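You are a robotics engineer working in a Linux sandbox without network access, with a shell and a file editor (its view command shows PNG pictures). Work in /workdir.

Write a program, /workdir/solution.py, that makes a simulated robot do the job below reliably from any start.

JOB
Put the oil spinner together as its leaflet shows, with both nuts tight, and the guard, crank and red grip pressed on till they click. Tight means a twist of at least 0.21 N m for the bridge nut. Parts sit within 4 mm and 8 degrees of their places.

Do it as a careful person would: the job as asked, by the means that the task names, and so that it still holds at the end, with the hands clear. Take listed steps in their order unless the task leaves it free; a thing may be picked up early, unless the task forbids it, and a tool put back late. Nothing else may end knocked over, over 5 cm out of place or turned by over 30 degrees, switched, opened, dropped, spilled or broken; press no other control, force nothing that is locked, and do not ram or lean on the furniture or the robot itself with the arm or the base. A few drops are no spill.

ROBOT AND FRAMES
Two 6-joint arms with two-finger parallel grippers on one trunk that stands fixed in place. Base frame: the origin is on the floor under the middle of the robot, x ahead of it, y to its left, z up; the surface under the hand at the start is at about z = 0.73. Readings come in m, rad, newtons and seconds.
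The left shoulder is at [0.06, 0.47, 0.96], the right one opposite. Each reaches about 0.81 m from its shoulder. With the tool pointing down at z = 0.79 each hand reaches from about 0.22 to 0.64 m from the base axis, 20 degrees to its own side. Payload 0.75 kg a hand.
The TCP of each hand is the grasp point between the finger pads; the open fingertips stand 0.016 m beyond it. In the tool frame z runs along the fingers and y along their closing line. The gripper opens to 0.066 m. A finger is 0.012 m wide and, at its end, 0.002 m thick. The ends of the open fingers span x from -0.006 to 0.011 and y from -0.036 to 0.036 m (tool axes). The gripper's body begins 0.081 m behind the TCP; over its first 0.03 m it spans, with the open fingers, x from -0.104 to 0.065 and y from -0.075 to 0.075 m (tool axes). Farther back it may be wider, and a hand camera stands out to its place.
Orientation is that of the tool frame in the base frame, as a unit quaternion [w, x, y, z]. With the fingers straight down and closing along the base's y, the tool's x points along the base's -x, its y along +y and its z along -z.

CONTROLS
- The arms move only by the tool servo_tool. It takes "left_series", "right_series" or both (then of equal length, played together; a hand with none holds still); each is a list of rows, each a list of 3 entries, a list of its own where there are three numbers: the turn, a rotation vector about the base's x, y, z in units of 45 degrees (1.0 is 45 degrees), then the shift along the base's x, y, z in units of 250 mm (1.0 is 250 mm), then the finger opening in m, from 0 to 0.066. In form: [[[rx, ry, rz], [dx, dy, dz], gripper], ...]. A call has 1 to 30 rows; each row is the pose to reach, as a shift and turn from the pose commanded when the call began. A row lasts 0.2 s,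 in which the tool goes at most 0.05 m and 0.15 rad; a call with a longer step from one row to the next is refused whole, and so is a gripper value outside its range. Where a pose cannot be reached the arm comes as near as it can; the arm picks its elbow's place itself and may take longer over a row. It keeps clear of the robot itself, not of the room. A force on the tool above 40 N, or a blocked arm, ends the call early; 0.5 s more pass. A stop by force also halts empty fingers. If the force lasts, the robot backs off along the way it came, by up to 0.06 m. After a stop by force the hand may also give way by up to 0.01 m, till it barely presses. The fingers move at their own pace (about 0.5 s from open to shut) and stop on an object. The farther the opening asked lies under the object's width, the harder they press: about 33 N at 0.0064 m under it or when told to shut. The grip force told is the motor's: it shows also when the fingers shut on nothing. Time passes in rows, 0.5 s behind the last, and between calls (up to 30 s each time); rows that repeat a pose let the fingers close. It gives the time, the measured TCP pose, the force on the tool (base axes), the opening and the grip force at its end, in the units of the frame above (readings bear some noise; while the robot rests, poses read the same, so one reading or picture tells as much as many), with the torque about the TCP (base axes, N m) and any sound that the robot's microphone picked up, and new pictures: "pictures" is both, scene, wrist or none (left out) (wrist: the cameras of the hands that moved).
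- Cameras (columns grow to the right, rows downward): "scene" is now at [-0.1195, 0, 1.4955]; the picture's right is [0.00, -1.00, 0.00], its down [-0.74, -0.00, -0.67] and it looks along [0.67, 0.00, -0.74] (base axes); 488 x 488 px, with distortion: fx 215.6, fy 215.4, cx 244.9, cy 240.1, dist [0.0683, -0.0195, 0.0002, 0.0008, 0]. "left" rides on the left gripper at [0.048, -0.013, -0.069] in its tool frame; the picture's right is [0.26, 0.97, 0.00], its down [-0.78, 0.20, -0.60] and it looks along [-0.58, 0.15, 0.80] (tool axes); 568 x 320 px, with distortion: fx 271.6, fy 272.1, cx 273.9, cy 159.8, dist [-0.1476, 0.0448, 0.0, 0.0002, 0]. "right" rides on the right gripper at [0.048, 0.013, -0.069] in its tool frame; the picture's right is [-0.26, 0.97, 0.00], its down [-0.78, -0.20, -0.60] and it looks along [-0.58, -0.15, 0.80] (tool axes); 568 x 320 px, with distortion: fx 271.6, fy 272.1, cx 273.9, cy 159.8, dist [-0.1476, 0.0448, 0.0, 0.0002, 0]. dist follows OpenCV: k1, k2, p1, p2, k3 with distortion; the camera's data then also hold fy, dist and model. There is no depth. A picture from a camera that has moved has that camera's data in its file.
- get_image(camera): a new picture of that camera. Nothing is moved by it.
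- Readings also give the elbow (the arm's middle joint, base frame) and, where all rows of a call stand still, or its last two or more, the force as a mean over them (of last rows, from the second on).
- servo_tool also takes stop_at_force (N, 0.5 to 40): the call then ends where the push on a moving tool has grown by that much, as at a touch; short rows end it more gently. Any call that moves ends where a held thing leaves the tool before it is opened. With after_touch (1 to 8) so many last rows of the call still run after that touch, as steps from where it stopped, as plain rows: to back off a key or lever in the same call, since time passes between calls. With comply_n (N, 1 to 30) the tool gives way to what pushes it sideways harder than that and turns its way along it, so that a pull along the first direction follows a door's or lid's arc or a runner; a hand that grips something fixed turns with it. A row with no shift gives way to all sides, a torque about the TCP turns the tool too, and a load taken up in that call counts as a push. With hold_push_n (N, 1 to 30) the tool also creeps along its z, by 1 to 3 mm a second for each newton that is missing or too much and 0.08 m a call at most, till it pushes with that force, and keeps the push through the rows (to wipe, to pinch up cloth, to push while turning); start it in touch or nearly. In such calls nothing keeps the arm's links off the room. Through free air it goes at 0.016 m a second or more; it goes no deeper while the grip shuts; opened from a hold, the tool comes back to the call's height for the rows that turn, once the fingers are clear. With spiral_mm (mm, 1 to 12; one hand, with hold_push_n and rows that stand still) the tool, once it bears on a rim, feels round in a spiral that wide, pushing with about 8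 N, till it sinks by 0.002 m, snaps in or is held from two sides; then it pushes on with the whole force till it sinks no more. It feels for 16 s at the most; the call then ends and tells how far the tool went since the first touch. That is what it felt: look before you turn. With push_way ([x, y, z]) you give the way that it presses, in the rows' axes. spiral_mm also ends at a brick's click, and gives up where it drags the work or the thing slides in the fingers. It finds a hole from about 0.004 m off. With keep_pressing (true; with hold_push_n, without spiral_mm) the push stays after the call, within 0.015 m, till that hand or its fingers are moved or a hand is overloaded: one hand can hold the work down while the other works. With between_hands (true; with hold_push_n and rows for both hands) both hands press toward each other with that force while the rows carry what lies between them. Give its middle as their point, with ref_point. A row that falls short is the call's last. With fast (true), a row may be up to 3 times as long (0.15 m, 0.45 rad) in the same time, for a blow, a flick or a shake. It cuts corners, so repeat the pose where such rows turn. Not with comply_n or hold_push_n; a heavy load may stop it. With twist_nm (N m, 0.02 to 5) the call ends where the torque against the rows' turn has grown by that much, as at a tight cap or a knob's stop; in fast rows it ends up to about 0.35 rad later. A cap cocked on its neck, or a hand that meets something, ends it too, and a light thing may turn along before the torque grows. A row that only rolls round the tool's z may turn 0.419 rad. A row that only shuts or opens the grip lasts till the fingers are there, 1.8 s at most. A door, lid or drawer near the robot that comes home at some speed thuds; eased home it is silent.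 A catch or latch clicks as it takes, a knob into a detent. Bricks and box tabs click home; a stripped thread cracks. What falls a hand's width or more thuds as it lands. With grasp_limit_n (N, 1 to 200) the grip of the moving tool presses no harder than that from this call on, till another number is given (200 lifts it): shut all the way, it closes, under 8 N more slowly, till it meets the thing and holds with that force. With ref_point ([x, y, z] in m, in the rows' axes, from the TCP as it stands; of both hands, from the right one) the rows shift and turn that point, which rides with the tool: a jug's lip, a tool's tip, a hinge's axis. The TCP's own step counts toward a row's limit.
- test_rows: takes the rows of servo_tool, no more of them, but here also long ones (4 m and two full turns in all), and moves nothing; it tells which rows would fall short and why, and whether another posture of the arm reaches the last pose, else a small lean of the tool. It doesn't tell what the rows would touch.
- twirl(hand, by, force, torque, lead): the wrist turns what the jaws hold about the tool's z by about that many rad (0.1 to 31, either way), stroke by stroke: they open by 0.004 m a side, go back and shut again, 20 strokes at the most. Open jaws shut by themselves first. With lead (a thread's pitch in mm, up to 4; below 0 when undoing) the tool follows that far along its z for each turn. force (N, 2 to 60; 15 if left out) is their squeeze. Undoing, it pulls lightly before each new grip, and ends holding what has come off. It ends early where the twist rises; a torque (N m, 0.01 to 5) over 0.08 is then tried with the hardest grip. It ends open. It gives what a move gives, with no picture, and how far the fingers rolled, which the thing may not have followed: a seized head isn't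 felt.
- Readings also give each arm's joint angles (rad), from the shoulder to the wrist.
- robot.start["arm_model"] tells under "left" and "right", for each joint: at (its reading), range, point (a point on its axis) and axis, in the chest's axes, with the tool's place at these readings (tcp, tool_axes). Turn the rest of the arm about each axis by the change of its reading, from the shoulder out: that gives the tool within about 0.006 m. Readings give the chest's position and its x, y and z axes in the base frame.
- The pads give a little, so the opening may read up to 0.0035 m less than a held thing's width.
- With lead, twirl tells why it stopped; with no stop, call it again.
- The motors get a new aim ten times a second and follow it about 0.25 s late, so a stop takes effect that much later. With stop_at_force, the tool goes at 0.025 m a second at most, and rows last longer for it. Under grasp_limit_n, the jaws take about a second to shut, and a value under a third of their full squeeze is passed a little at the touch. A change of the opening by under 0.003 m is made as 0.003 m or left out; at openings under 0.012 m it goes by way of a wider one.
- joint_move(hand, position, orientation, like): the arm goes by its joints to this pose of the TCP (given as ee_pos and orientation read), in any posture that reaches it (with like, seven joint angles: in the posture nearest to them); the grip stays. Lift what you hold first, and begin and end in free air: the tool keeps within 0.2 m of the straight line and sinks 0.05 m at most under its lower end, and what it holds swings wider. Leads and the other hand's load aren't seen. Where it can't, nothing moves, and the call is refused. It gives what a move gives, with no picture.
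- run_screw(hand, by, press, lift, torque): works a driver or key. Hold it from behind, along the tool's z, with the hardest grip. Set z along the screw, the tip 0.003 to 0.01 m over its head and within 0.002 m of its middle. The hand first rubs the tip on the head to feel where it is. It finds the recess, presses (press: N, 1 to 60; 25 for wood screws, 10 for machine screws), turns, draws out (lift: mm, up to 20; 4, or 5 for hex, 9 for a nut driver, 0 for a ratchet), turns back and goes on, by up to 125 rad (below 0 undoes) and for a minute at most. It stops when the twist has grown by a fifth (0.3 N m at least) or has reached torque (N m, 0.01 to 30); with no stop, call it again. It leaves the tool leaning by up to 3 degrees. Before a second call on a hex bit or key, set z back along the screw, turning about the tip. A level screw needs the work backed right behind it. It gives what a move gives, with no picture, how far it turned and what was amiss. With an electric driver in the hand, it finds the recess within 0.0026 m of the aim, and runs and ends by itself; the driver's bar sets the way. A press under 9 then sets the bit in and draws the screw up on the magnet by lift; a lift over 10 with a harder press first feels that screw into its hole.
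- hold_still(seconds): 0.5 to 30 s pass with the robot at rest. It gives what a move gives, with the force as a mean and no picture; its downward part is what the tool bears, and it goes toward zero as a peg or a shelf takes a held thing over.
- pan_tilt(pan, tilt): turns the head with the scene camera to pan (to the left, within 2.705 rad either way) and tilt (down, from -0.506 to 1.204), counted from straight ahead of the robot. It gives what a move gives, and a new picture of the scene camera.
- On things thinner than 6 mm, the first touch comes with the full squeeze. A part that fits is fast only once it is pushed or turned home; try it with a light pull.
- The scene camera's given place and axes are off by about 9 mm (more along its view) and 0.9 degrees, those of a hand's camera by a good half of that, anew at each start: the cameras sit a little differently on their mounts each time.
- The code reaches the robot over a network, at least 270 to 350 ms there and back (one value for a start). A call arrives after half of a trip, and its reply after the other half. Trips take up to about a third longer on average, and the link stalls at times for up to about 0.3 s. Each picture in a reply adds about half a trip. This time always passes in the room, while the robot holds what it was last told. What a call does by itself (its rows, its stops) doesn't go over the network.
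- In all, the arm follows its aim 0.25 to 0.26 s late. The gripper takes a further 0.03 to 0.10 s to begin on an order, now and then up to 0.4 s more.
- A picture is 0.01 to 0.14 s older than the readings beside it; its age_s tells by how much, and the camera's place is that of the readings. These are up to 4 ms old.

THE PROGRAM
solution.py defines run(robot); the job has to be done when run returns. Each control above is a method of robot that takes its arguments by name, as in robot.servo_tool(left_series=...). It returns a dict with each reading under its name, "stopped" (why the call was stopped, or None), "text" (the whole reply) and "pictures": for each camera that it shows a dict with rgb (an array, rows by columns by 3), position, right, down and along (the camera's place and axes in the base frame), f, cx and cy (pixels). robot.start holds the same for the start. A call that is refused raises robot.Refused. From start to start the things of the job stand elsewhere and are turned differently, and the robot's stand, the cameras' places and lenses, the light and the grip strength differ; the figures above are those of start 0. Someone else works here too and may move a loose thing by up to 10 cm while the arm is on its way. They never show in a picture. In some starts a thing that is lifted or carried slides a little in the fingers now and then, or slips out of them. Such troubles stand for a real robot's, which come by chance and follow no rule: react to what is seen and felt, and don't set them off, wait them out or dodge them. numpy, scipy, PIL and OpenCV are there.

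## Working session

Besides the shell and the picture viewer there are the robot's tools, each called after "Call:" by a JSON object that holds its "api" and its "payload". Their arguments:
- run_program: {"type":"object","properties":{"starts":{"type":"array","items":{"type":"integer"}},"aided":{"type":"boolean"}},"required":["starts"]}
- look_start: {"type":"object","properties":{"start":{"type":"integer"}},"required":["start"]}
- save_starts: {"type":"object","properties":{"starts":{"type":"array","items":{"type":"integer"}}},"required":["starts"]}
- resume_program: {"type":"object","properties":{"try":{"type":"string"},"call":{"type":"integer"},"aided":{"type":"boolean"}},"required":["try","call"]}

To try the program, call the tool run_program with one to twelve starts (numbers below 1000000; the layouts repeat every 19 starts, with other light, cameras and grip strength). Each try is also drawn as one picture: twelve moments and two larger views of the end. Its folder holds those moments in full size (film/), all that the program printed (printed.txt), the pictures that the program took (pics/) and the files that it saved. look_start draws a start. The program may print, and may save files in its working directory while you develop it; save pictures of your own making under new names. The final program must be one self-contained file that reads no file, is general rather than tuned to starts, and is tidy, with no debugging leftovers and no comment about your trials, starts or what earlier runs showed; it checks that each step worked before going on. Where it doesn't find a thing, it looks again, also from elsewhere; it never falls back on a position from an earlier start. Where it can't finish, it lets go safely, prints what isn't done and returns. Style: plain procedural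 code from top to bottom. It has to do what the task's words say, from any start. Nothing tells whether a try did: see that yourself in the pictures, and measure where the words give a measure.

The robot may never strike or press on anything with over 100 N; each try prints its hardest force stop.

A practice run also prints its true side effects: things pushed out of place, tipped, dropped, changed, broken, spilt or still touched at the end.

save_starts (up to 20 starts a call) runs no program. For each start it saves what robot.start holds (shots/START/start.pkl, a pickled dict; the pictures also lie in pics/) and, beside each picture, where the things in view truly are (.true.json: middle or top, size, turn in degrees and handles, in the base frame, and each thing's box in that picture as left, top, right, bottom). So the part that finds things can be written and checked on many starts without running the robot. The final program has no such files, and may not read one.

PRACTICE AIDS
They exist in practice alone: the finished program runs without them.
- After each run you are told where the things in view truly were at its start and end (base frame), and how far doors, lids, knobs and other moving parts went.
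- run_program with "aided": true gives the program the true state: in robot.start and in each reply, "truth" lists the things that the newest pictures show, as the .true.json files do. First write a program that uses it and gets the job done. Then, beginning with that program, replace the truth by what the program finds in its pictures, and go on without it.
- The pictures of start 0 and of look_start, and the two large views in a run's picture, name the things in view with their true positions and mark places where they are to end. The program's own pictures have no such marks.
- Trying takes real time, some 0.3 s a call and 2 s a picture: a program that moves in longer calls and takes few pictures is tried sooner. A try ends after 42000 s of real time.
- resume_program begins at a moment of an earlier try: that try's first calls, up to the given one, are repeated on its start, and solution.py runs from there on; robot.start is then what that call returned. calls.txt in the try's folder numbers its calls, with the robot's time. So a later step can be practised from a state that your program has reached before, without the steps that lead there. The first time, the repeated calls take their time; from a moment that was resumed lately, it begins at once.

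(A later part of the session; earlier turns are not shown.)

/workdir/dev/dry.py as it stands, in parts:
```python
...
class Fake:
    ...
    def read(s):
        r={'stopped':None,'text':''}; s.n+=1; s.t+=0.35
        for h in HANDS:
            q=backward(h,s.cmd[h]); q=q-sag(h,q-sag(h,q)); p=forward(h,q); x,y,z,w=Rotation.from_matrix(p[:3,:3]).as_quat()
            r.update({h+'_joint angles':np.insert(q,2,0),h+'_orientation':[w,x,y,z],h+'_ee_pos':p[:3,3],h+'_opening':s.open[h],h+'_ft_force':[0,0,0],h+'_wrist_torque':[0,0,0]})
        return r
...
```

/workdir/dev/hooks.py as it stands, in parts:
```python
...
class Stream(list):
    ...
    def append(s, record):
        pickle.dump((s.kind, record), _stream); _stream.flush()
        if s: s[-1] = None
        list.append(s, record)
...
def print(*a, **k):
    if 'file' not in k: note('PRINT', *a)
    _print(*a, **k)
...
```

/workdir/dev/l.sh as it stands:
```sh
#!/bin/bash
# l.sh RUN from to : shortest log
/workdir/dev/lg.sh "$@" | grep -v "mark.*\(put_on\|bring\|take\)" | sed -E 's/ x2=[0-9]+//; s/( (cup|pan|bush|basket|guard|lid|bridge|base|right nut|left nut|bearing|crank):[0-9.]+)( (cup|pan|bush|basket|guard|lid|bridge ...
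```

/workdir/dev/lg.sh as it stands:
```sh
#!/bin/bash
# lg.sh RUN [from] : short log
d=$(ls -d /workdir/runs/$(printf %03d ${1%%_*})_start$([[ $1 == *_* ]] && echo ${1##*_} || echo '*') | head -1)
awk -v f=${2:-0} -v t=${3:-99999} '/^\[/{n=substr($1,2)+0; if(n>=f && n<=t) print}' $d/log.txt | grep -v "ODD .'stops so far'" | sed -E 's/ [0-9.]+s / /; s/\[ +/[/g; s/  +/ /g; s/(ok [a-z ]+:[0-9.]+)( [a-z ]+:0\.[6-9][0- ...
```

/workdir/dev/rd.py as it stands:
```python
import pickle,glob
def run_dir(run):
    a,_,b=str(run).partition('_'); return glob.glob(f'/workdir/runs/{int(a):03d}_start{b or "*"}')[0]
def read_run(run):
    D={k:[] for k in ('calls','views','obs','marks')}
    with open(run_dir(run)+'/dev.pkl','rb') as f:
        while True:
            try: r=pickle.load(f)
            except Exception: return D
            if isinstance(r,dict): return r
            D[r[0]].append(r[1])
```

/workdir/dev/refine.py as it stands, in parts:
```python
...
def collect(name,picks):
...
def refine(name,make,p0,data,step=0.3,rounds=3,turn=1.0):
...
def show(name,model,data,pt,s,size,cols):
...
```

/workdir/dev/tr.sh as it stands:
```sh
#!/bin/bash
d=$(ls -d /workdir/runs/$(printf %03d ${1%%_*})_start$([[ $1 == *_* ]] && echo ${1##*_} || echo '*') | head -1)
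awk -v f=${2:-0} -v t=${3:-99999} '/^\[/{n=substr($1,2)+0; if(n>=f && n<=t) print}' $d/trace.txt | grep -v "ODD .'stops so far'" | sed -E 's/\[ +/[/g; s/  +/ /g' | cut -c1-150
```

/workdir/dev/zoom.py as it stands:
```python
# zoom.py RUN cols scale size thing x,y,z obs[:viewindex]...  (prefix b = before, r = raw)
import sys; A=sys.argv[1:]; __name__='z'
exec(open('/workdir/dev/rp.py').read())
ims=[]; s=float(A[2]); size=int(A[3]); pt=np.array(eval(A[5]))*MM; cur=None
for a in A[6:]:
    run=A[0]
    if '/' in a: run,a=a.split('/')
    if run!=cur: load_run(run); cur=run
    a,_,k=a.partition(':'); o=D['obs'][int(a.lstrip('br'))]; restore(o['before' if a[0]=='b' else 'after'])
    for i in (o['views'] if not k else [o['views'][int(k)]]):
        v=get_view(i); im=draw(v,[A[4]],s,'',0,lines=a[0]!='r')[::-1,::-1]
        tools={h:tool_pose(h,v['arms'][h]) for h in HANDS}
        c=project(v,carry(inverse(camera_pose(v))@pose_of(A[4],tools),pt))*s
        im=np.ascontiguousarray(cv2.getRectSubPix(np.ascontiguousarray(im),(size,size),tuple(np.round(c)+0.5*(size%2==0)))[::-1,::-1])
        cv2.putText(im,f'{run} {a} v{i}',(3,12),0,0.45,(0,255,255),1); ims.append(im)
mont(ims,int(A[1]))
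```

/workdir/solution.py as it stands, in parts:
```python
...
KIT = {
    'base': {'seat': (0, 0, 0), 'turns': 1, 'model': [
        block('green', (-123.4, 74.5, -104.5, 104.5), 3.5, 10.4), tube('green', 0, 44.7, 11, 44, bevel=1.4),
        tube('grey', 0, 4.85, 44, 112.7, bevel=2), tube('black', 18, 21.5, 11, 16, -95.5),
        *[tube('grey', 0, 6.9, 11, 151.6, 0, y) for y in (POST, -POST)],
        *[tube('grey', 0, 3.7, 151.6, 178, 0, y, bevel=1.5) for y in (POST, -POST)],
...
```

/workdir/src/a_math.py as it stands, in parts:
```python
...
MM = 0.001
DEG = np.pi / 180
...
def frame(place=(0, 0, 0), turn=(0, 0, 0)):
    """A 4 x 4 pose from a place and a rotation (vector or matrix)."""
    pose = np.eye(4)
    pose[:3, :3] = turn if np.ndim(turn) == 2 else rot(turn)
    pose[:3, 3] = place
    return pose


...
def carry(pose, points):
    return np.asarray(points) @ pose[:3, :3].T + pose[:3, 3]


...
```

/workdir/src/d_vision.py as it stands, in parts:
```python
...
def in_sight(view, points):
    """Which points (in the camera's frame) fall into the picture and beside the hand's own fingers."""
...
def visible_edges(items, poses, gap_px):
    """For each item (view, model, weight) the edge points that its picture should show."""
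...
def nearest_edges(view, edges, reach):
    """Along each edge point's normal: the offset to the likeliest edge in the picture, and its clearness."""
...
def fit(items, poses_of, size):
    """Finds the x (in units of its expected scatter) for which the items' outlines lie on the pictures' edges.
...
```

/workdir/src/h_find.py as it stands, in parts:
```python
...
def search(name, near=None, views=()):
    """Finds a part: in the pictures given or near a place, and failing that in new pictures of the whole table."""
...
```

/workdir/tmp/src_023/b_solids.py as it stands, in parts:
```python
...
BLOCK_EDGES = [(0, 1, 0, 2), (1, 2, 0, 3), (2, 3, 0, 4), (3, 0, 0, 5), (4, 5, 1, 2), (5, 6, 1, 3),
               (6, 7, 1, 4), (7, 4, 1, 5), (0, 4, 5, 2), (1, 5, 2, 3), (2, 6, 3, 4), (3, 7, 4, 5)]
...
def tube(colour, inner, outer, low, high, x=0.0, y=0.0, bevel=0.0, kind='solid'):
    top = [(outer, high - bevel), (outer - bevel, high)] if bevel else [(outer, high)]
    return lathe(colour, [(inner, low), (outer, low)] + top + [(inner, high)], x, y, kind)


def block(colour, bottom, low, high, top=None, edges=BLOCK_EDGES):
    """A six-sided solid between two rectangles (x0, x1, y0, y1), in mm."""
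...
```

```bash
cd /workdir && dev/l.sh 28_43 270 305; dev/tr.sh 28_43 280 292; echo; dev/l.sh 28_43 595 632;  dev/tr.sh 28_43 600 612; grep "MOVED base" runs/028_start43/log.txt | cut -c1-100
```

```text
[279] obs89 lr ok pan:0.80 pan@left [417.7 -29.7 813.5] tilt 1.9 yaw -0.6 | err [-3.3 2.3 -0.5] T2 Y8
[282] MOVED base [0.409, -0.03, 0.827] [0.406, -0.027, 0.827] tilt 0
[290] obs90 lr FAIL pan:0.32 pan@left [417.7 -32.1 819.1] tilt 0.5 yaw 0.0 | err [-0.3 -5.1 23.1] T0 Y0
[290] PRINT pan: the pan is not to be seen at the base; looking again
[290] mark15 >> recover pan
[292] MOVED cup [0.334, -0.029, 0.763] [0.329, -0.026, 0.763] tilt 0
[292] MOVED pan [0.418, -0.027, 0.796] [0.412, -0.024, 0.796] tilt 0
[292] MOVED base [0.406, -0.027, 0.827] [0.4, -0.024, 0.827] tilt 0
[293] MOVED cup [0.329, -0.026, 0.763] [0.323, -0.024, 0.763] tilt 0
[293] MOVED pan [0.412, -0.024, 0.796] [0.407, -0.02, 0.796] tilt 0
[293] MOVED base [0.4, -0.024, 0.827] [0.395, -0.021, 0.827] tilt 0
[294] mark16 >> inspect ['pan']
[298] obs91 lr ok pan:0.79 pan@base [404.8 -21.4 794.8] tilt 0.9 yaw 2.1 | err [-2.2 -1.4 -1.2] T0 Y1
[298] mark17 >> install bush
[298] PLAN bush left seat | s 0.8 az -90 slant 3 at [294.4 404.1 735.5] | s 0.3 az -178 slant 30 at [417.3 -20.9 796.3] 0.6s
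[302] obs92 l ok bush:0.85 bush@table [294. 407.5 741.8] tilt 26.9 | err [-2. -0.5 -0.2] T27 Y-49
[304] obs93 l ok bush:0.81 bush@table [294.1 407.5 741.6] tilt 26.9 | err [-1.9 -0.5 -0.4] T27 Y-49
[280] l glide want [-0.2 -0.8 3.5] miss [3.0 -4.6 2.2] 2.4d z=67.2 F [11.4 -3.5 -2.2] 
[281] l settle want [-3.0 4.6 -3.2] miss [2.8 -4.7 3.2] 2.4d z=67.3 F [18.9 -16.0 -6.3] 
[282] l settle want [-2.8 4.7 -3.2] miss [0.2 -2.3 3.3] 0.5d z=67.3 F [16.6 -12.9 -5.0] 
[283] l settle want [-0.2 2.3 -3.3] miss [0.2 -2.2 3.2] 0.5d z=67.2 F [12.3 -7.2 1.5] 
[284] l settle want [-0.2 2.2 -3.2] miss [0.3 -2.2 3.2] 0.5d z=67.2 F [14.3 -9.0 4.4] 
[285] l settle want [-0.3 2.2 -3.2] miss [0.3 -2.2 3.2] 0.5d z=67.2 F [12.4 -6.8 5.2] 
[286] l settle want [-0.3 2.2 -3.2] miss [0.2 -2.2 3.2] 0.5d z=67.2 F [16.5 -10.9 5.8] 
[287] l settle want [-0.2 2.2 -3.2] miss [0.2 -2.2 3.1] 0.5d z=67.1 F [15.1 -10.5 6.4] 
[288] l settle want [-0.2 2.2 -3.1] miss [0.2 -2.1 3.1] 0.5d z=67.1 F [13.2 -8.7 7.0] 
[290] >> recover pan
[291] l SET_GRIP moved [-15.3 0.6 -11.6] open 36.0 F [6.1 -1.6 3.7] T [0. -17. 1.] lag [-22 9 -9 6 -13 -3]
[292] l glide want [-1.9 3.7 12.7] miss [-6.4 3.1 -14.5] 3.0d z=70.2 F [17.3 -12.9 -8.0] 

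[597] obs135 lr ok lid:0.81 lid@base [416.5 -19.4 873.3] tilt 0.2 | err [-3.5 0.6 -0.7] T0 Y71
[597] mark50 >> install bridge
[597] PLAN bridge right seat | s 0.0 az 90 slant 0 at [235.4 -30.4 738.0] | s 1.1 az 92 slant 0 at [416.4 -20.3 889.7] 0.8s
[601] obs136 r ok bridge:0.93 bridge@table [235.3 -30.8 743.9] tilt 0.0 yaw -0.2 | err [-2.7 -0.8 -0.1] T0 Y0
[603] obs137 r ok bridge:0.93 bridge@table [235.3 -31.1 743.9] tilt 0.1 yaw -0.2 | err [-2.7 -1.1 -0.1] T0 Y0
[607] obs138 r ok bridge:0.93 bridge@table [235.2 -31.2 743.8] tilt 0.1 yaw -0.1 | err [-2.8 -1.2 -0.2] T0 Y0
[608] ODD {'right hand out of reach, approached as far as the arm can': "row 1 (row 1: the arm would meet the robot's body; short by 0.003 m and 0.0 r
[608] PRINT bridge: the right arm stopped short: out of reach; looking again
[608] mark52 >> recover bridge
[616] obs139 spot bridge 0.82[236. -30.] 0.55[236. 2.] 0.54[236. -62.] 0.50[236. 30.]
[620] obs140 recognise 0.93 bridge@table [235.9 -31.1 744. ] tilt 0.0 yaw -0.2 | err [-2.1 -1.1 0. ] T0 Y0
[620] obs141 r ok bridge:0.93 bridge@table [235.6 -30.8 744. ] tilt 0.0 yaw -0.1 | err [-2.4 -0.8 -0. ] T0 Y0
[620] obs142 r ok bridge:0.90 bridge@table [235.4 -31.1 743.9] tilt 0.1 yaw -0.1 | err [-2.6 -1.1 -0.1] T0 Y0
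[620] PLAN bridge right seat | s 0.0 az 90 slant 0 at [235.4 -31.1 737.9] | s 1.2 az 92 slant 0 at [416.5 -20.3 889.7] 0.8s
[622] obs143 r ok bridge:0.93 bridge@table [235.2 -30.9 743.9] tilt 0.0 yaw -0.1 | err [-2.8 -0.9 -0.1] T0 Y0
[624] obs144 r ok bridge:0.93 bridge@table [235.3 -31.1 743.9] tilt 0.0 yaw -0.1 | err [-2.7 -1.1 -0.1] T0 Y0
[628] obs145 r ok bridge:0.93 bridge@table [235.3 -31.1 743.8] tilt 0.0 yaw -0.1 | err [-2.7 -1.1 -0.2] T0 Y0
[629] ODD {'right hand out of reach, approached as far as the arm can': "row 1 (row 1: the arm would meet the robot's body; short by 0.004 m and 0.0 r
[629] PRINT bridge: the right arm stopped short: out of reach; looking again
[629] mark54 >> recover bridge
[604] r glide want [0.2 -0.1 -13.3] miss [-0.4 0.1 -0.1] 0.1d z=43.4 F [0.6 0.6 2.4] 
[605] r glide want [0.6 -0.2 -13.2] miss [0.8 2.7 1.0] 0.7d z=31.2 F [0.9 -0.4 2.6] 
[606] r glide want [-0.6 -2.8 -14.3] miss [-0.5 1.0 0.4] 0.3d z=17.3 F [0.6 1.6 2.8] 
[608] ODD {'right hand out of reach, approached as far as the arm can': "row 1 (row 1: the arm would meet the 
[608] >> recover bridge
[609] r SET_GRIP moved [0.0 0.0 -0.0] open 48.0 F [0.0 0.7 2.2] T [-15. 4. 1.] lag [0 0 0 0 0 0]
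[610] r glide want [-0.0 -0.0 14.0] miss [-2.5 -4.7 -8.9] 1.5d z=20.9 F [-1.1 0.7 -3.9] 
[611] r glide want [2.5 4.6 22.9] miss [-0.2 -2.0 -2.5] 0.5d z=41.3 F [1.4 2.0 -3.4] 
[612] r glide want [0.2 2.0 16.5] miss [0.2 -0.7 -1.3] 0.4d z=56.5 F [0.0 0.7 -4.8] 
[236] MOVED base [0.408, -0.03, 0.827] [0.411, -0.025, 0.829] tilt 1
[249] MOVED base [0.411, -0.026, 0.829] [0.409, -0.029, 0.827] tilt 0
[282] MOVED base [0.409, -0.03, 0.827] [0.406, -0.027, 0.827] tilt 0
[292] MOVED base [0.406, -0.027, 0.827] [0.4, -0.024, 0.827] tilt 0
[293] MOVED base [0.4, -0.024, 0.827] [0.395, -0.021, 0.827] tilt 0
```

```bash
cd /workdir && dev/l.sh 28_43 205 270 | grep -v "cup \["; dev/tr.sh 28_43 226 250 | cut -c1-125; dev/l.sh 28_43 690 740 | grep -v "obs.* ok\|spot\|recogn"
```

```text
[208] obs82 lr ok pan:0.80 pan@left [417.4 -30.1 814.3] tilt 1.9 yaw 0.2 | err [-2.6 0.9 -0.7] T2 Y4
[217] obs83 lr ok pan:0.79 pan@left [418.1 -30.9 806.7] tilt 5.5 yaw 1.5 | err [-2.9 0.1 -0.3] T6 Y4
[223] obs84 lr ok pan:0.79 pan@left [416.8 -30.2 813.9] tilt 2.2 yaw 0.4 | err [-3.2 0.8 -0.1] T2 Y4
[235] obs85 lr ok pan:0.75 pan@left [417.7 -30.2 808.7] tilt 5.9 yaw -0.5 | err [-3.3 1.8 -0.3] T6 Y5
[236] MOVED base [0.408, -0.03, 0.827] [0.411, -0.025, 0.829] tilt 1
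[248] obs86 lr ok pan:0.78 pan@left [419. -25.7 815.3] tilt 1.9 yaw 0.9 | err [-3. 3.3 -0.7] T2 Y14
[249] MOVED base [0.411, -0.026, 0.829] [0.409, -0.029, 0.827] tilt 0
[259] obs87 lr ok pan:0.79 pan@left [418.4 -28.2 812.8] tilt 1.6 yaw -1.6 | err [-2.6 3.8 -1.2] T1 Y11
[263] obs88 lr ok pan:0.77 pan@left [417.7 -28.5 813.8] tilt 0.9 yaw -0.8 | err [-3.3 3.5 -0.2] T1 Y11
[226] l feed want [0.2 -0.0 -3.0] miss [0.0 0.3 1.7] 0.3d z=59.4 F [1.9 -2.8 -0.2] 
[227] l feed want [0.1 -0.1 -4.0] miss [0.5 -0.4 3.5] 0.5d z=59.0 F [0.1 0.2 2.2] 
[228] l feed want [-0.1 0.0 -2.0] miss [-1.0 0.5 1.2] 0.3d z=58.1 F [-5.6 6.6 1.1] push 3 pan[420, -31, 811]T2
[229] l feed want [0.5 -0.2 -2.0] miss [0.2 0.2 0.5] 0.4d z=56.7 F [2.7 -3.8 3.6] push 6 pan[420, -31, 810]T4
[230] l feed want [0.0 -0.1 -3.0] miss [0.1 -0.4 3.5] 0.3d z=57.1 F [-7.9 9.7 -0.6] 
[231] l feed want [0.0 0.0 -2.0] miss [-0.1 0.2 1.2] 0.5d z=56.3 F [-4.6 5.2 1.5] push 3 pan[420, -32, 809]T5
[232] l feed want [0.0 0.0 -2.0] miss [0.2 0.0 1.5] 0.5d z=55.9 F [1.1 -2.2 4.6] push 6 pan[421, -32, 809]T6
[233] l feed want [0.0 0.0 -2.0] miss [0.1 0.0 1.9] 0.5d z=55.8 F [-1.2 3.7 8.7] push 9 pan[421, -32, 809]T6
[236] l glide want [0.7 -1.0 9.1] miss [2.1 5.0 -2.6] 2.9d z=62.4 F [9.3 -11.4 -5.2] 
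[237] l settle want [-2.1 -5.0 1.6] miss [3.0 3.5 -0.1] 1.9d z=63.9 F [-0.7 2.3 1.3] 
[238] l settle want [-3.0 -3.5 0.1] miss [3.4 2.9 0.2] 1.6d z=64.2 F [2.9 2.1 -0.1] 
[239] l settle want [-3.4 -2.9 -0.2] miss [4.4 2.8 0.9] 0.9d z=64.9 F [-0.1 8.1 -2.4] 
[240] l settle want [-4.4 -2.8 -0.9] miss [4.5 2.8 1.2] 1.3d z=65.2 F [4.2 0.4 2.5] 
[241] l settle want [-4.5 -2.8 -1.2] miss [4.8 2.1 1.2] 1.3d z=65.2 F [6.1 -2.1 2.3] 
[242] l settle want [-4.8 -2.1 -1.2] miss [4.6 2.0 1.2] 1.4d z=65.2 F [3.9 3.5 -4.2] 
[243] l settle want [-4.6 -2.0 -1.2] miss [3.9 1.8 1.6] 1.7d z=65.6 F [4.9 1.7 -4.0] 
[244] l settle want [-3.9 -1.8 -1.6] miss [2.9 1.2 1.9] 1.2d z=65.9 F [5.8 0.9 -4.3] 
[245] l settle want [-2.9 -1.2 -1.9] miss [3.5 0.7 1.3] 0.3d z=65.3 F [7.6 -0.8 -0.6] 
[246] l settle want [-3.5 -0.7 -1.3] miss [3.5 0.7 1.3] 0.3d z=65.3 F [13.8 -9.3 -3.9] 
[249] l settle want [-0.5 -4.7 -2.2] miss [-0.7 0.6 2.1] 0.3d z=63.6 F [-4.5 10.4 2.7] 
[250] l settle want [0.7 -0.6 -2.1] miss [-0.7 0.5 2.2] 0.5d z=63.7 F [-7.0 14.8 6.9] 
[692] ODD {'right hand out of reach, approached as far as the arm can': "row 1 (row 1: the arm would meet the robot's body; short by 0.004 m and 0.0 r
[692] PRINT bridge: the right arm stopped short: out of reach; looking again
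[692] mark60 >> recover bridge
[704] PLAN bridge right seat | s 0.0 az 90 slant 0 at [235.2 -31.0 737.9] | s 1.1 az 92 slant 0 at [416.5 -20.2 889.7] 0.9s
[722] mark64 >> slide_on bridge
```

```bash
cd /workdir && export OMP_NUM_THREADS=1; for s in 38 42 43 49 53; do echo $s $(grep -E "ok pan:" runs/028_start$s/log.txt | awk '{print $2 $3}' | head -12); done; python dev/zoom.py 28_43 4 4 300 pan -82,0,5 r82 r83 28_53/r31 28_53/r32 28_43/r91
```

```text
38 obs31l obs32l obs78l obs79l obs80l obs81l obs82lr obs83lr obs84lr obs85lr obs86l obs87l
42 obs31l obs32l obs109l obs110l obs111l obs112l obs113lr obs114lr obs115lr obs116lr obs117lr
43 obs31l obs32l obs76l obs77l obs78l obs79l obs80lr obs81lr obs82lr obs83lr obs84lr obs85lr
49 obs31l obs32l obs82l obs83l obs84l obs85l obs86lr obs87lr obs88lr obs89lr obs90lr obs91l
53 obs31l obs32l obs87l obs88l obs89l obs90l obs91lr obs92lr obs93lr obs94lr obs95lr obs96lr
```

View /workdir/tmp/v.png

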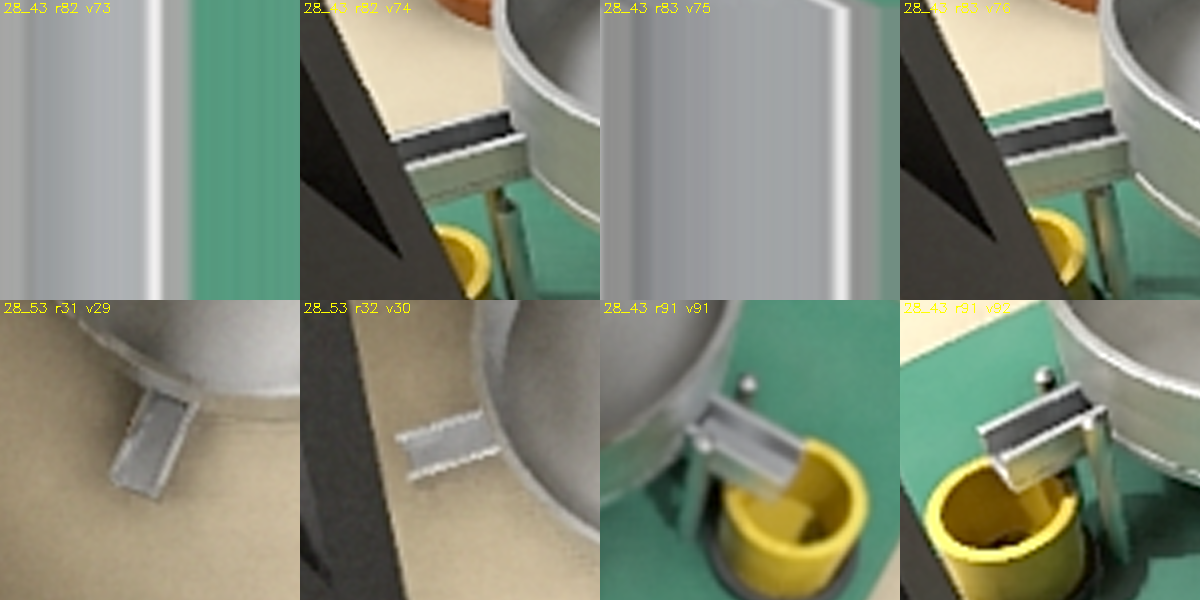

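```bash
cd /workdir && dev/l.sh 28_42 205 262 | cut -c1-130; dev/tr.sh 28_42 232 256 | cut -c1-115; echo; dev/l.sh 28_42 625 668| cut -c1-130;  dev/tr.sh 28_42 648 666 | cut -c1-115
```

```text
[207] obs84 lr ok cup:0.77 cup@left [384.3 -27. 816.7] tilt 0.0 | err [-3.7 2. -0.3] T1 Y151
[207] mark11 >> slide_on cup
[210] obs85 lr ok cup:0.78 cup@left [384.8 -27.4 808.2] tilt 0.3 | err [-3.2 1.6 0.2] T0 Y151
[221] obs86 lr ok cup:0.79 cup@left [384.4 -28.9 770.3] tilt 0.1 | err [-3.6 2.1 0.3] T0 Y151
[231] obs87 lr ok cup:0.86 cup@left [382.9 -28.4 766.7] tilt 13.3 | err [-3.1 1.6 -0.3] T14 Y150
[240] obs88 lr ok cup:0.85 cup@left [382.3 -27.4 772.6] tilt 0.4 | err [-3.7 1.6 -0.4] T0 Y151
[246] MOVED base [0.459, -0.031, 0.827] [0.463, -0.034, 0.827] tilt 0
[256] obs89 lr ok cup:0.87 cup@left [387.4 -27.3 769.5] tilt 0.4 | err [-3.6 1.7 0.5] T0 Y151
[262] obs90 lr ok cup:0.84 cup@left [384.1 -28.4 772.7] tilt 0.5 | err [-3.9 1.6 0.7] T1 Y151
[232] l glide want [-1.2 1.8 6.5] miss [-2.1 1.2 -1.9] 0.5d z=20.2 F [-10.8 15.7 1.2] 
[233] l settle want [2.1 -1.2 0.9] miss [-1.8 0.7 -1.0] 0.7d z=20.1 F [3.6 -8.5 5.5] 
[234] l settle want [1.8 -0.7 1.0] miss [-1.8 0.7 -0.2] 0.4d z=20.9 F [6.3 -11.4 0.8] 
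[235] l settle want [1.8 -0.7 0.2] miss [-1.9 0.7 -0.3] 0.4d z=20.8 F [-14.0 20.0 2.0] 
[236] l settle want [1.9 -0.7 0.3] miss [-1.9 0.7 -0.3] 0.4d z=20.8 F [-12.2 18.7 2.9] 
[237] l settle want [1.9 -0.7 0.3] miss [-1.8 0.6 -0.3] 0.9d z=20.8 F [-16.2 21.5 4.1] 
[238] l settle want [1.8 -0.6 0.3] miss [-1.6 0.4 -0.3] 0.6d z=20.8 F [4.2 -11.0 2.0] 
[241] l settle want [2.0 -1.1 -2.5] miss [-1.8 1.0 2.4] 0.5d z=20.9 F [-11.3 15.4 9.5] 
[242] l settle want [1.8 -1.0 -2.4] miss [-1.8 0.9 2.4] 0.6d z=20.9 F [-19.6 26.1 9.8] 
[243] l settle want [1.8 -0.9 -2.4] miss [-1.8 0.5 2.5] 0.9d z=21.1 F [-20.5 26.6 11.2] 
[244] l settle want [1.8 -0.5 -2.5] miss [-1.6 0.2 2.4] 1.0d z=20.9 F [-8.7 10.3 15.5] 
[245] l settle want [1.6 -0.2 -2.4] miss [-1.3 0.1 2.3] 0.8d z=20.9 F [-6.7 4.8 12.8] 
[246] l settle want [1.3 -0.1 -2.3] miss [1.9 -5.4 2.2] 2.2d z=20.8 F [-8.8 7.4 11.2] 
[247] l settle want [-1.9 5.4 -2.2] miss [1.2 -4.2 -0.2] 1.7d z=18.4 F [-9.6 12.2 5.9] 
[248] l settle want [-1.2 4.2 0.2] miss [6.5 2.3 -0.1] 0.7d z=18.4 F [3.8 -6.8 2.4] 
[249] l settle want [-6.5 -2.3 0.1] miss [4.7 3.3 -0.5] 0.1d z=18.1 F [-3.9 6.8 1.7] 
[250] l settle want [-4.7 -3.3 0.5] miss [3.9 1.5 -0.6] 0.2d z=18.0 F [7.3 -11.3 6.2] 
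[251] l feed want [-3.6 -1.4 -3.0] miss [3.7 0.9 3.0] 0.3d z=18.0 F [2.5 -3.3 9.1] 
[252] l feed want [-3.7 -0.9 -2.0] miss [3.9 0.8 2.1] 0.1d z=18.1 F [-6.8 9.3 11.3] push 3 cup[392, -29, 769]T0
[253] l feed want [-3.9 -0.8 -2.0] miss [3.9 0.7 2.0] 0.3d z=18.1 F [7.8 -11.4 9.5] push 6 cup[392, -29, 769]T0
[254] l feed want [-3.9 -0.7 -2.0] miss [3.0 1.1 1.9] 0.3d z=18.0 F [-4.3 7.5 10.2] push 9 cup[391, -29, 769]T0

[628] obs145 r ok lid:0.85 lid@table [475.5 -274.9 750. ] tilt 0.0 | err [-3.5 1.1 -0. ] T0 Y-92
[630] obs146 r ok lid:0.84 lid@table [475.6 -274.8 749.9] tilt 0.0 | err [-3.4 1.2 -0.1] T0 Y-92
[634] obs147 r ok lid:0.77 lid@table [475.6 -274.7 749.9] tilt 0.1 | err [-3.4 1.3 -0.1] T0 Y-92
[639] obs148 r ok lid:0.82 lid@right [474.8 -274.5 779.3] tilt 0.5 | err [-3.2 1.5 0.3] T0 Y-92
[644] obs149 lr ok lid:0.85 lid@right [483.4 -31.1 954.7] tilt 0.4 | err [-3.6 1.9 -0.3] T0 Y-30
[644] mark50 >> slide_on lid
[649] obs150 lr ok lid:0.84 lid@right [484.1 -31.8 943.4] tilt 0.1 | err [-3.9 1.2 0.4] T0 Y-30
[665] ODD {'stopped': 'stopped in row 2 (right hand): the force on the tool passed its limit at 40 N (the readings are from after 
[665] PRINT lid: the right arm stopped short: stopped in row 2 (right hand): the force on the tool passed its limit at 40 N (the r
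[665] mark51 >> recover lid
[650] r settle want [-0.9 0.1 -1.2] miss [0.2 0.2 0.3] 0.1d z=192.5 F [11.0 11.4 1.2] 
[651] r feed want [0.0 0.0 -3.0] miss [-0.9 0.4 -0.2] 0.1d z=189.3 F [8.7 9.9 1.2] 
[652] r feed want [0.6 -0.5 -4.0] miss [-0.3 -0.1 -0.2] 0.3d z=185.1 F [11.3 11.1 0.9] 
[653] r feed want [0.3 -0.1 -5.0] miss [-0.6 -0.2 -4.4] 0.2d z=175.7 F [11.2 11.5 0.7] 
[654] r feed want [0.6 0.1 -6.0] miss [-0.0 -0.2 0.8] 0.1d z=170.5 F [-1.2 -0.9 0.6] 
[655] r feed want [0.1 0.0 -7.0] miss [0.4 0.1 2.8] 0.2d z=166.3 F [1.5 1.2 2.3] 
[656] r feed want [0.0 0.0 -7.0] miss [0.4 0.4 2.2] 0.3d z=161.5 F [0.9 1.4 3.1] 
[657] r feed want [-0.2 -0.2 -7.0] miss [0.3 0.4 2.3] 0.3d z=156.8 F [1.6 2.1 2.2] 
[658] r feed want [-0.3 -0.4 -7.0] miss [0.1 0.2 1.5] 0.3d z=151.3 F [1.0 1.3 2.9] 
[659] r feed want [-0.2 -0.2 -7.0] miss [0.4 0.6 2.9] 0.3d z=147.2 F [1.9 1.1 3.0] 
[660] r feed want [-0.4 -0.6 -7.0] miss [-0.2 -0.2 0.7] 0.2d z=140.9 F [1.0 2.2 2.6] 
[661] r feed want [0.0 0.0 -7.0] miss [-0.9 -0.7 -0.2] 0.1d z=133.7 F [0.4 -0.4 0.6] 
[662] r feed want [0.6 0.5 -7.0] miss [0.4 0.5 1.1] 0.4d z=127.8 F [2.2 2.2 2.8] 
[663] r feed want [-0.0 -0.1 -4.8] miss [1.3 -0.1 1.3] 0.2d z=124.3 F [-1.1 -2.0 1.6] 
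[664] r feed want [-1.0 -0.2 -1.3] miss [1.1 0.3 1.2] 0.3d z=124.1 F [4.3 3.9 2.7] 
[665] ODD {'stopped': 'stopped in row 2 (right hand): the force on the tool passed its limit at 40 N (the read
[665] >> recover lid
[666] r feed want [0.0 0.0 3.0] miss [-0.2 -0.5 -1.4] 0.2d z=124.1 F [-2.1 -1.4 -4.3] 
```

```bash
cd /workdir && dev/tr.sh 28_42 218 230 | cut -c1-115; grep "PLAN cup\|PLAN lid" runs/028_start42/log.txt | cut -c1-150; python - <<'E'
import sys; sys.path.insert(0,'dev')
from rd import read_run
import numpy as np
D=read_run('28_42')
for c in D['calls']:
    if c['n'] in (664,665): print(c['r']['stopped'], c['r']['right_joint angles'], c['aim']['right'].round(3), c['r']['right_ft_force'])
for s in (38,40,42,43,45,49,50,53):
    D=read_run(f'28_{s}')
    for v in D['views'][::-1]:
        t={x['name']:x for x in v['things'] or []}
        k=[n for n in t if 'cup' in n]; b=[n for n in t if 'base' in n]
        if k and b: print(s,np.round((np.subtract(t[k[0]]['centre'],t[b[0]]['centre']))*1000-[24.5,0,0],1),t[b[0]]['yaw']); break
E
```

```text
[218] l feed want [-0.2 1.9 -5.3] miss [-0.1 -1.9 1.5] 0.5d z=21.2 F [1.3 -2.2 3.2] 
[219] l feed want [0.0 1.9 -1.5] miss [-0.2 -0.4 -0.9] 0.1d z=18.9 F [-5.3 9.5 1.7] 
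[222] l feed want [-0.1 0.5 -3.0] miss [0.5 -1.6 2.1] 0.4d z=17.9 F [-4.7 7.4 4.3] 
[223] l feed want [-0.5 1.6 -2.0] miss [0.7 -1.7 1.9] 0.5d z=17.8 F [4.3 -5.8 8.8] push 3 cup[388, -32, 769]T1
[224] l feed want [-0.7 1.7 -2.0] miss [-0.2 -1.3 1.3] 0.4d z=17.1 F [-1.7 1.2 12.6] push 6 cup[388, -31, 769]T4
[225] l feed want [0.0 1.3 -2.0] miss [-2.3 0.6 -0.6] 0.4d z=14.5 F [-1.3 1.0 16.1] push 9 cup[386, -30, 767]T13
[226] l feed want [2.1 -0.3 -3.0] miss [-2.2 0.5 2.9] 0.5d z=14.4 F [-4.2 8.1 8.8] 
[227] l feed want [2.2 -0.5 -2.0] miss [-2.1 0.3 1.9] 0.5d z=14.3 F [-5.9 7.0 14.6] push 3 cup[386, -30, 767]T14
[228] l feed want [2.1 -0.3 -2.0] miss [-2.2 0.4 1.9] 0.4d z=14.2 F [-6.9 9.7 14.5] push 6 cup[386, -30, 767]T14
[229] l feed want [2.2 -0.4 -2.0] miss [-2.3 0.4 1.9] 0.6d z=14.1 F [-9.0 12.4 17.6] push 9 cup[386, -30, 767]T14
[187] PLAN cup left seat  | strain 0.0 az -30 slant 15 at [562.5 305.4 737.8] | strain 0.1 az -30 slant 15 at [384.3 -28.4 750.0] 0.1s
[337] PLAN cup left seat  | strain 0.1 az 9 slant 15 at [410.8 117.9 737.9] | strain 0.1 az -30 slant 15 at [384.2 -28.5 750.1] 0.1s
[622] PLAN lid right seat  | strain 0.2 az -20 slant 20 at [475.7 -274.7 738.0] | strain 0.2 az 42 slant 20 at [483.6 -31.6 861.8] 0.0s
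[703] PLAN lid right seat  | strain 0.2 az -20 slant 20 at [470.5 -270.9 738.0] | strain 0.2 az 42 slant 20 at [483.3 -31.8 861.8] 0.0s
None [0.82, 0.749, 0.0, 1.019, -0.063, 1.009, 0.035] [ 0.821  0.726  1.021 -0.061  1.003  0.031] [4.3, 3.9, 2.7]
stopped in row 2 (right hand): the force on the tool passed its limit at 40 N (the readings are from after the stop); the commanded pose is now the measured one [0.819, 0.75, 0.0, 1.019, -0.058, 1.012, 0.037] [ 0.821  0.745  1.019 -0.059  1.014  0.036] [1.4, 1.7, 1.5]
38 [-97.5  -1.  -64. ] -89.0
40 [-95.5  -4.  -64. ] -87.0
42 [-97.5  -5.  -64. ] -86.0
43 [-96.5  -3.  -64. ] -88.0
45 [-96.5   0.  -64. ] -90.0
49 [-95.5  -4.  -64. ] -87.0
50 [-95.5   0.  -64. ] -90.0
53 [-97.5   0.  -64. ] -90.0
```

```bash
cd /workdir && dev/l.sh 28_42 905 975 | cut -c1-135; dev/tr.sh 28_42 926 940 | cut -c1-115; echo; dev/l.sh 28_50 670 700 | cut -c1-135; dev/tr.sh 28_50 683 695 | cut -c1-135
```

```text
[905] obs183 r ok left nut:0.69 left nut@table [283. -467. 742.2] tilt 36.7 | err [-3. 2. 1.2] T35 Y130
[910] obs184 r ok left nut:0.51 left nut@table [283.1 -466.9 742.1] tilt 36.1 | err [-2.9 2.1 1.1] T35 Y130
[915] obs185 r ok left nut:0.46 left nut@right [282.7 -467.3 774.3] tilt 41.7 | err [-2.3 0.7 2.3] T35 Y130
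[920] obs186 lr ok left nut:0.44 left nut@right [479.2 58.2 936.6] tilt 0.6 | err [-3.8 1.2 1.6] T7 Y-76
[920] mark76 >> slide_on left nut
[924] obs187 lr ok left nut:0.46 left nut@right [481. 56.6 929.2] tilt 0.2 | err [-4. 1.6 1.2] T7 Y-77
[934] obs188 lr ok left nut:0.43 left nut@right [482.9 59.2 917.7] tilt 7.5 | err [-1.1 5.2 0.7] T0 Y-75
[935] MOVED bush [0.488, -0.033, 0.803] [0.485, -0.031, 0.803] tilt 0
[935] MOVED basket [0.488, -0.033, 0.869] [0.485, -0.031, 0.869] tilt 0
[935] MOVED lid [0.488, -0.033, 0.874] [0.485, -0.031, 0.874] tilt 0
[935] MOVED bridge [0.488, -0.034, 0.896] [0.485, -0.032, 0.896] tilt 0
[935] MOVED guard [0.487, -0.034, 0.835] [0.485, -0.031, 0.835] tilt 0
[944] obs189 lr ok left nut:0.43 left nut@right [481.6 56.4 928.7] tilt 0.5 | err [-0.4 
[952] obs190 lr ok left nut:0.46 left nut@right [480.1 56.4 924.1] tilt 0.3 | err [-0.9 
[958] obs191 lr ok left nut:0.43 left nut@right [481.7 56.4 927.9] tilt 0.3 | err [-0.3 
[970] obs192 lr ok left nut:0.50 left nut@right [484.8 59.2 922.7] tilt 5.1 | err [0.8 7
[975] obs193 lr ok left nut:0.42 left nut@right [480.3 56.4 928.2] tilt 0.1 | err [1.3 6
[926] r feed want [-0.0 -0.1 -3.0] miss [-0.0 -0.1 1.5] 0.2d z=179.3 F [0.0 0.0 5.3] 
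[927] r feed want [0.0 0.0 -4.0] miss [0.3 0.7 3.7] 0.3d z=179.0 F [0.0 -1.6 8.9] 
[928] r feed want [-0.3 -0.6 -2.0] miss [-0.3 -0.4 -3.7] 0.5d z=173.3 F [3.0 3.0 4.7] push 3 
[929] r feed want [0.0 0.0 -3.0] miss [0.6 0.5 2.7] 0.3d z=173.0 F [-0.7 0.2 6.5] 
[930] r feed want [-0.2 -0.1 -2.0] miss [0.1 0.2 2.0] 0.8d z=173.0 F [-5.2 -6.6 10.5] push 3 
[931] r feed want [-0.1 -0.1 -2.0] miss [0.1 0.1 2.1] 0.4d z=173.1 F [-5.5 -6.6 10.5] push 6 
[932] r feed want [-0.1 -0.1 -2.0] miss [0.2 0.0 1.9] 0.2d z=172.9 F [0.3 0.7 16.8] push 9 
[935] r glide want [-1.8 -2.0 11.7] miss [-3.1 4.4 -10.4] 0.7d z=173.6 F [14.4 19.8 -5.4] 
[936] r settle want [3.1 -4.4 9.4] miss [-4.1 2.9 -5.1] 0.7d z=177.9 F [12.1 18.2 -7.9] 
[937] r settle want [4.1 -2.9 5.1] miss [-3.9 2.5 -4.4] 0.6d z=178.6 F [13.4 20.5 -7.3] 
[938] r settle want [3.9 -2.5 4.4] miss [8.4 -7.3 7.8] 1.0d z=190.8 F [5.3 6.8 -2.6] 
[939] r settle want [-8.4 7.3 -7.8] miss [0.8 -2.6 5.5] 0.1d z=188.5 F [-6.7 -7.4 -0.1] 
[940] r settle want [-0.8 2.6 -5.5] miss [0.7 -2.2 1.5] 0.3d z=184.5 F [-5.0 -6.0 0.2] 

[670] obs161 lr ok right nut:0.43 right nut@right [585.9 -67.5 930.8] tilt 0.5 | err [1.9 0.5 1.8] T7 Y35
[683] obs162 lr ok right nut:0.53 right nut@right [585.9 -67.1 918. ] tilt 11.9 | err [2.9 0.9 1. ] T0 Y31
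[693] ODD {'stopped': 'stopped in row 5 (right hand): the arm was blocked; the commanded pose is now the measured one', 'stops so far':
[693] PRINT right nut: the right arm stopped short: stopped in row 5 (right hand): the arm was blocked; the commanded pose is now the m
[693] mark68 >> recover right nut
[696] PRINT right nut: the right nut sticks; looking again
[696] mark69 >> recover right nut
[699] PRINT right nut: the right nut sticks; looking again
[699] mark70 >> recover right nut
[684] r glide want [0.8 0.0 11.3] miss [-0.4 0.4 -11.1] 1.3d z=173.0 F [15.6 11.7 -7.4] 
[685] r settle want [0.4 -0.4 10.1] miss [-0.7 0.1 -10.0] 0.7d z=173.0 F [14.1 8.3 -11.5] 
[686] r settle want [0.7 -0.1 10.0] miss [-1.0 -0.3 -10.0] 1.0d z=173.1 F [10.9 8.7 -14.0] 
[687] r settle want [1.0 0.3 10.0] miss [-1.0 -0.3 -10.1] 1.0d z=173.0 F [13.2 9.3 -15.4] 
[688] r settle want [1.0 0.3 10.1] miss [-1.1 -0.3 -10.2] 1.0d z=172.9 F [15.8 12.6 -17.2] 
[689] r settle want [1.1 0.3 10.2] miss [-1.2 -0.2 -10.2] 1.1d z=172.9 F [16.7 13.7 -18.5] 
[690] r settle want [1.2 0.2 10.2] miss [-1.4 -0.3 -10.4] 1.1d z=172.7 F [20.2 14.3 -19.4] 
[691] r settle want [1.4 0.3 10.4] miss [-1.6 -0.2 -10.3] 1.3d z=172.8 F [17.1 13.2 -25.2] 
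[692] r settle want [1.6 0.2 10.3] miss [-1.2 -0.5 -10.3] 1.3d z=172.8 F [21.9 16.1 -24.8] 
[693] ODD {'stopped': 'stopped in row 5 (right hand): the arm was blocked; the commanded pose is now the measu
[693] >> recover right nut
[694] r feed want [0.0 0.0 3.0] miss [-0.3 0.3 -2.8] 0.5d z=173.0 F [3.1 1.5 -8.1] 
[695] r feed want [0.1 0.0 2.0] miss [0.3 -0.3 -2.1] 0.9d z=173.0 F [8.1 5.2 -6.2] push -3 
```

```bash
cd /workdir && export OMP_NUM_THREADS=1; for s in 38 40 42 45 49 50 53; do echo $s $(grep -E "ok pan:.*pan@(base|table)" runs/028_start$s/log.txt | awk '{print $2 $3}' | head -12); done; cat > tmp/r1.py <<'E'
exec(open('/workdir/dev/refine.py').read())
import re
def picks(name,where,runs,most=3):
    out=[]
    for s in runs:
        ids=[int(m.group(1)) for l in open(f'runs/028_start{s}/log.txt') for m in [re.search(rf'obs(\d+) \w+ ok {name}:.*{name}@({where})',l)] if m]
        out.append((f'28_{s}',ids[:most]))
    return out
E
cat > tmp/r2.py <<'E'
exec(open('tmp/r1.py').read())
runs=(38,40,42,45,49,50,53)
data=collect('pan',picks('pan','table',runs,2)+picks('pan','base',runs,1))
data=[(v,p) for v,p in data if in_sight(v,carry(p,np.array([[-93,0,5],[-70,0,5]])*MM)).all()]
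body=KIT['pan']['model'][:2]
def make(end,w,top,t,fl,low): return [block('grey',(-end,-67,-w,w),low,fl),block('grey',(-end,-67,w-t,w),fl,top,edges=BLOCK_EDGES[4:]),block('grey',(-end,-67,-w,t-w),fl,top,edges=BLOCK_EDGES[4:])]
p=np.array([93.8,7,10.2,1.5,2,0.]); step=.3
def score(p,adopt=False):
    model=body+make(*p); tot=[]
    for n,(v,pose) in enumerate(data):
        if adopt:
            f=lambda x:[pose@frame(x[:3]*.5*MM,x[3:]*DEG*np.array([.3,.3,1.5]))]
            pose=f(fit([(v,model,1)],f,6)[0])[0]; data[n]=(v,pose); v['maps'].clear()
        e=visible_edges([(v,model,1)],[pose],1.5)[0]; off,clear=nearest_edges(v,e,2); w=e['weight']*(e['solid']>1)
        tot.append((w*clear*np.exp(-.3*off**2)).sum()/(w.sum()+1))
    return np.array(tot)
for r in range(3):
    s=score(p,True); print(p.round(2).tolist(),np.round(s*100).astype(int))
    for k in range(len(p)):
        p=max([p+np.eye(len(p))[k]*d*step for d in (0,-1,1,-2,2,-4,4)],key=lambda q:score(q).mean())
    step*=.6
s=score(p,True); print(p.round(2).tolist(),np.round(s*100).astype(int))
show('pan',body+make(*p),data[-10:],(-80,0,5),5,240,5)
E
python tmp/r2.py
```

```text
38 obs31l obs32l obs78l obs79l obs80l obs87l obs88l obs89l obs90l obs98lr
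40 obs31l obs32l obs84l obs85l obs86l obs92lr
42 obs31l obs32l obs109l obs110l obs111l obs117lr
45 obs31l obs32l obs84l obs85l obs86l obs92lr
49 obs31l obs32l obs82l obs83l obs84l obs92l obs93l obs94l obs95l obs103lr
50 obs31l obs32l obs80l obs81l obs82l obs88lr
53 obs31l obs32l obs87l obs88l obs89l obs99lr
[93.8, 7.0, 10.2, 1.5, 2.0, 0.0] [77 74 52 89 76 69 70 89 77 80 68 77 74 70 86 78 80 84 76 76]
[93.8, 6.7, 9.9, 1.5, 3.2, 0.0] [81 80 58 92 79 72 69 91 81 87 70 82 76 76 85 73 79 87 84 77]
[93.44, 6.52, 9.9, 1.68, 3.92, 0.0] [83 83 60 91 79 73 67 90 86 87 72 83 76 78 85 64 78 88 82 80]
[93.44, 6.63, 10.01, 1.68, 4.03, -0.11] [83 82 59 93 81 74 69 91 86 86 67 81 78 75 86 69 81 87 79 79]
```

View /workdir/tmp/v.png

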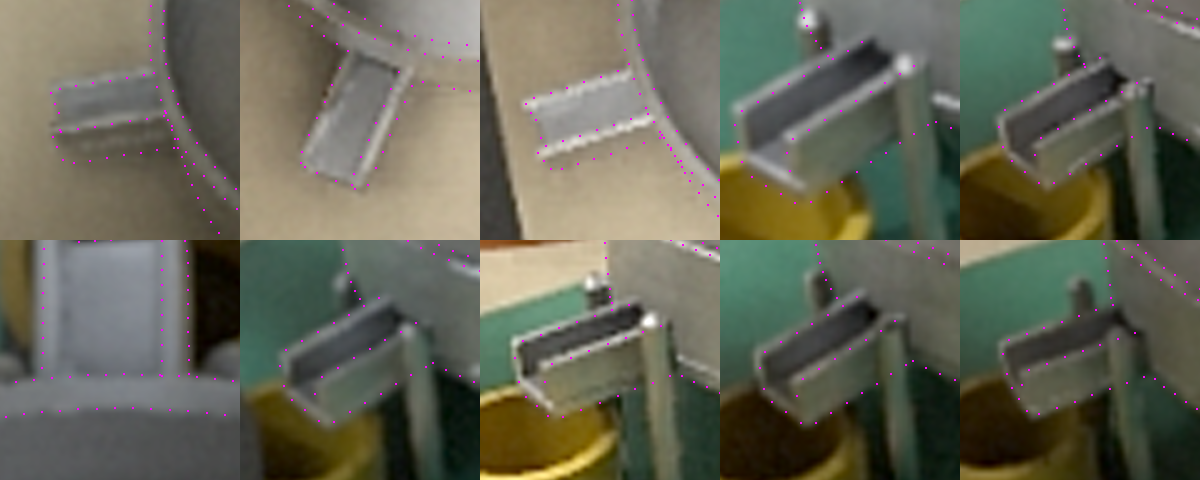

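```bash
cd /workdir && export OMP_NUM_THREADS=1; cat > tmp/r3.py <<'E'
exec(open('tmp/r1.py').read())
runs=(38,40,43,45,49,50,53)
data=collect('base',picks('cup','left|right',runs,3))
data=[(v,p) for v,p in data if in_sight(v,carry(p,np.array([[-110,0,16],[-95,15,16],[-95,-15,16]])*MM)).all()][::2]
M=KIT['base']['model']; rest=M[1:3]+M[4:]
def make(x,r0,r1,lo,hi): return [tube('black',r0,r1,lo,hi,-x),M[0]]
p=np.array([95.5,18,21.5,11,16.]); step=.5
def score(p,adopt=False):
    model=make(*p)+rest; tot=[]
    for n,(v,pose) in enumerate(data):
        e=visible_edges([(v,model,1)],[pose],1.5)[0]; off,clear=nearest_edges(v,e,2); w=e['weight']*(e['solid']==0)
        tot.append((w*clear*np.exp(-.2*off**2)).sum()/(w.sum()+1))
    return np.array(tot)
for r in range(4):
    s=score(p,True); print(p.round(2).tolist(),np.round(s*100).astype(int))
    for k in range(len(p)):
        p=max([p+np.eye(len(p))[k]*d*step for d in (0,-1,1,-2,2,-4,4)],key=lambda q:score(q).mean())
    step*=.7
s=score(p,True); print(p.round(2).tolist(),np.round(s*100).astype(int))
show('base',make(*p)+rest,[data[i] for i in np.argsort(-s)[:4]],(-96,0,14),4,300,4)
E
python tmp/r3.py
```

```text
[95.5, 18.0, 21.5, 11.0, 16.0] [57 57 78 67 59 59 60 55 55 75 75]
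[95.5, 18.0, 21.0, 11.0, 14.0] [57 58 82 83 61 59 59 64 61 80 81]
[95.85, 17.3, 21.0, 10.65, 13.65] [60 60 81 85 67 62 61 65 62 80 81]
[96.34, 17.3, 21.0, 11.14, 13.65] [61 61 84 85 66 65 62 68 61 83 84]
[96.34, 17.3, 21.0, 11.31, 13.48] [61 61 85 83 66 65 62 67 61 84 85]
```

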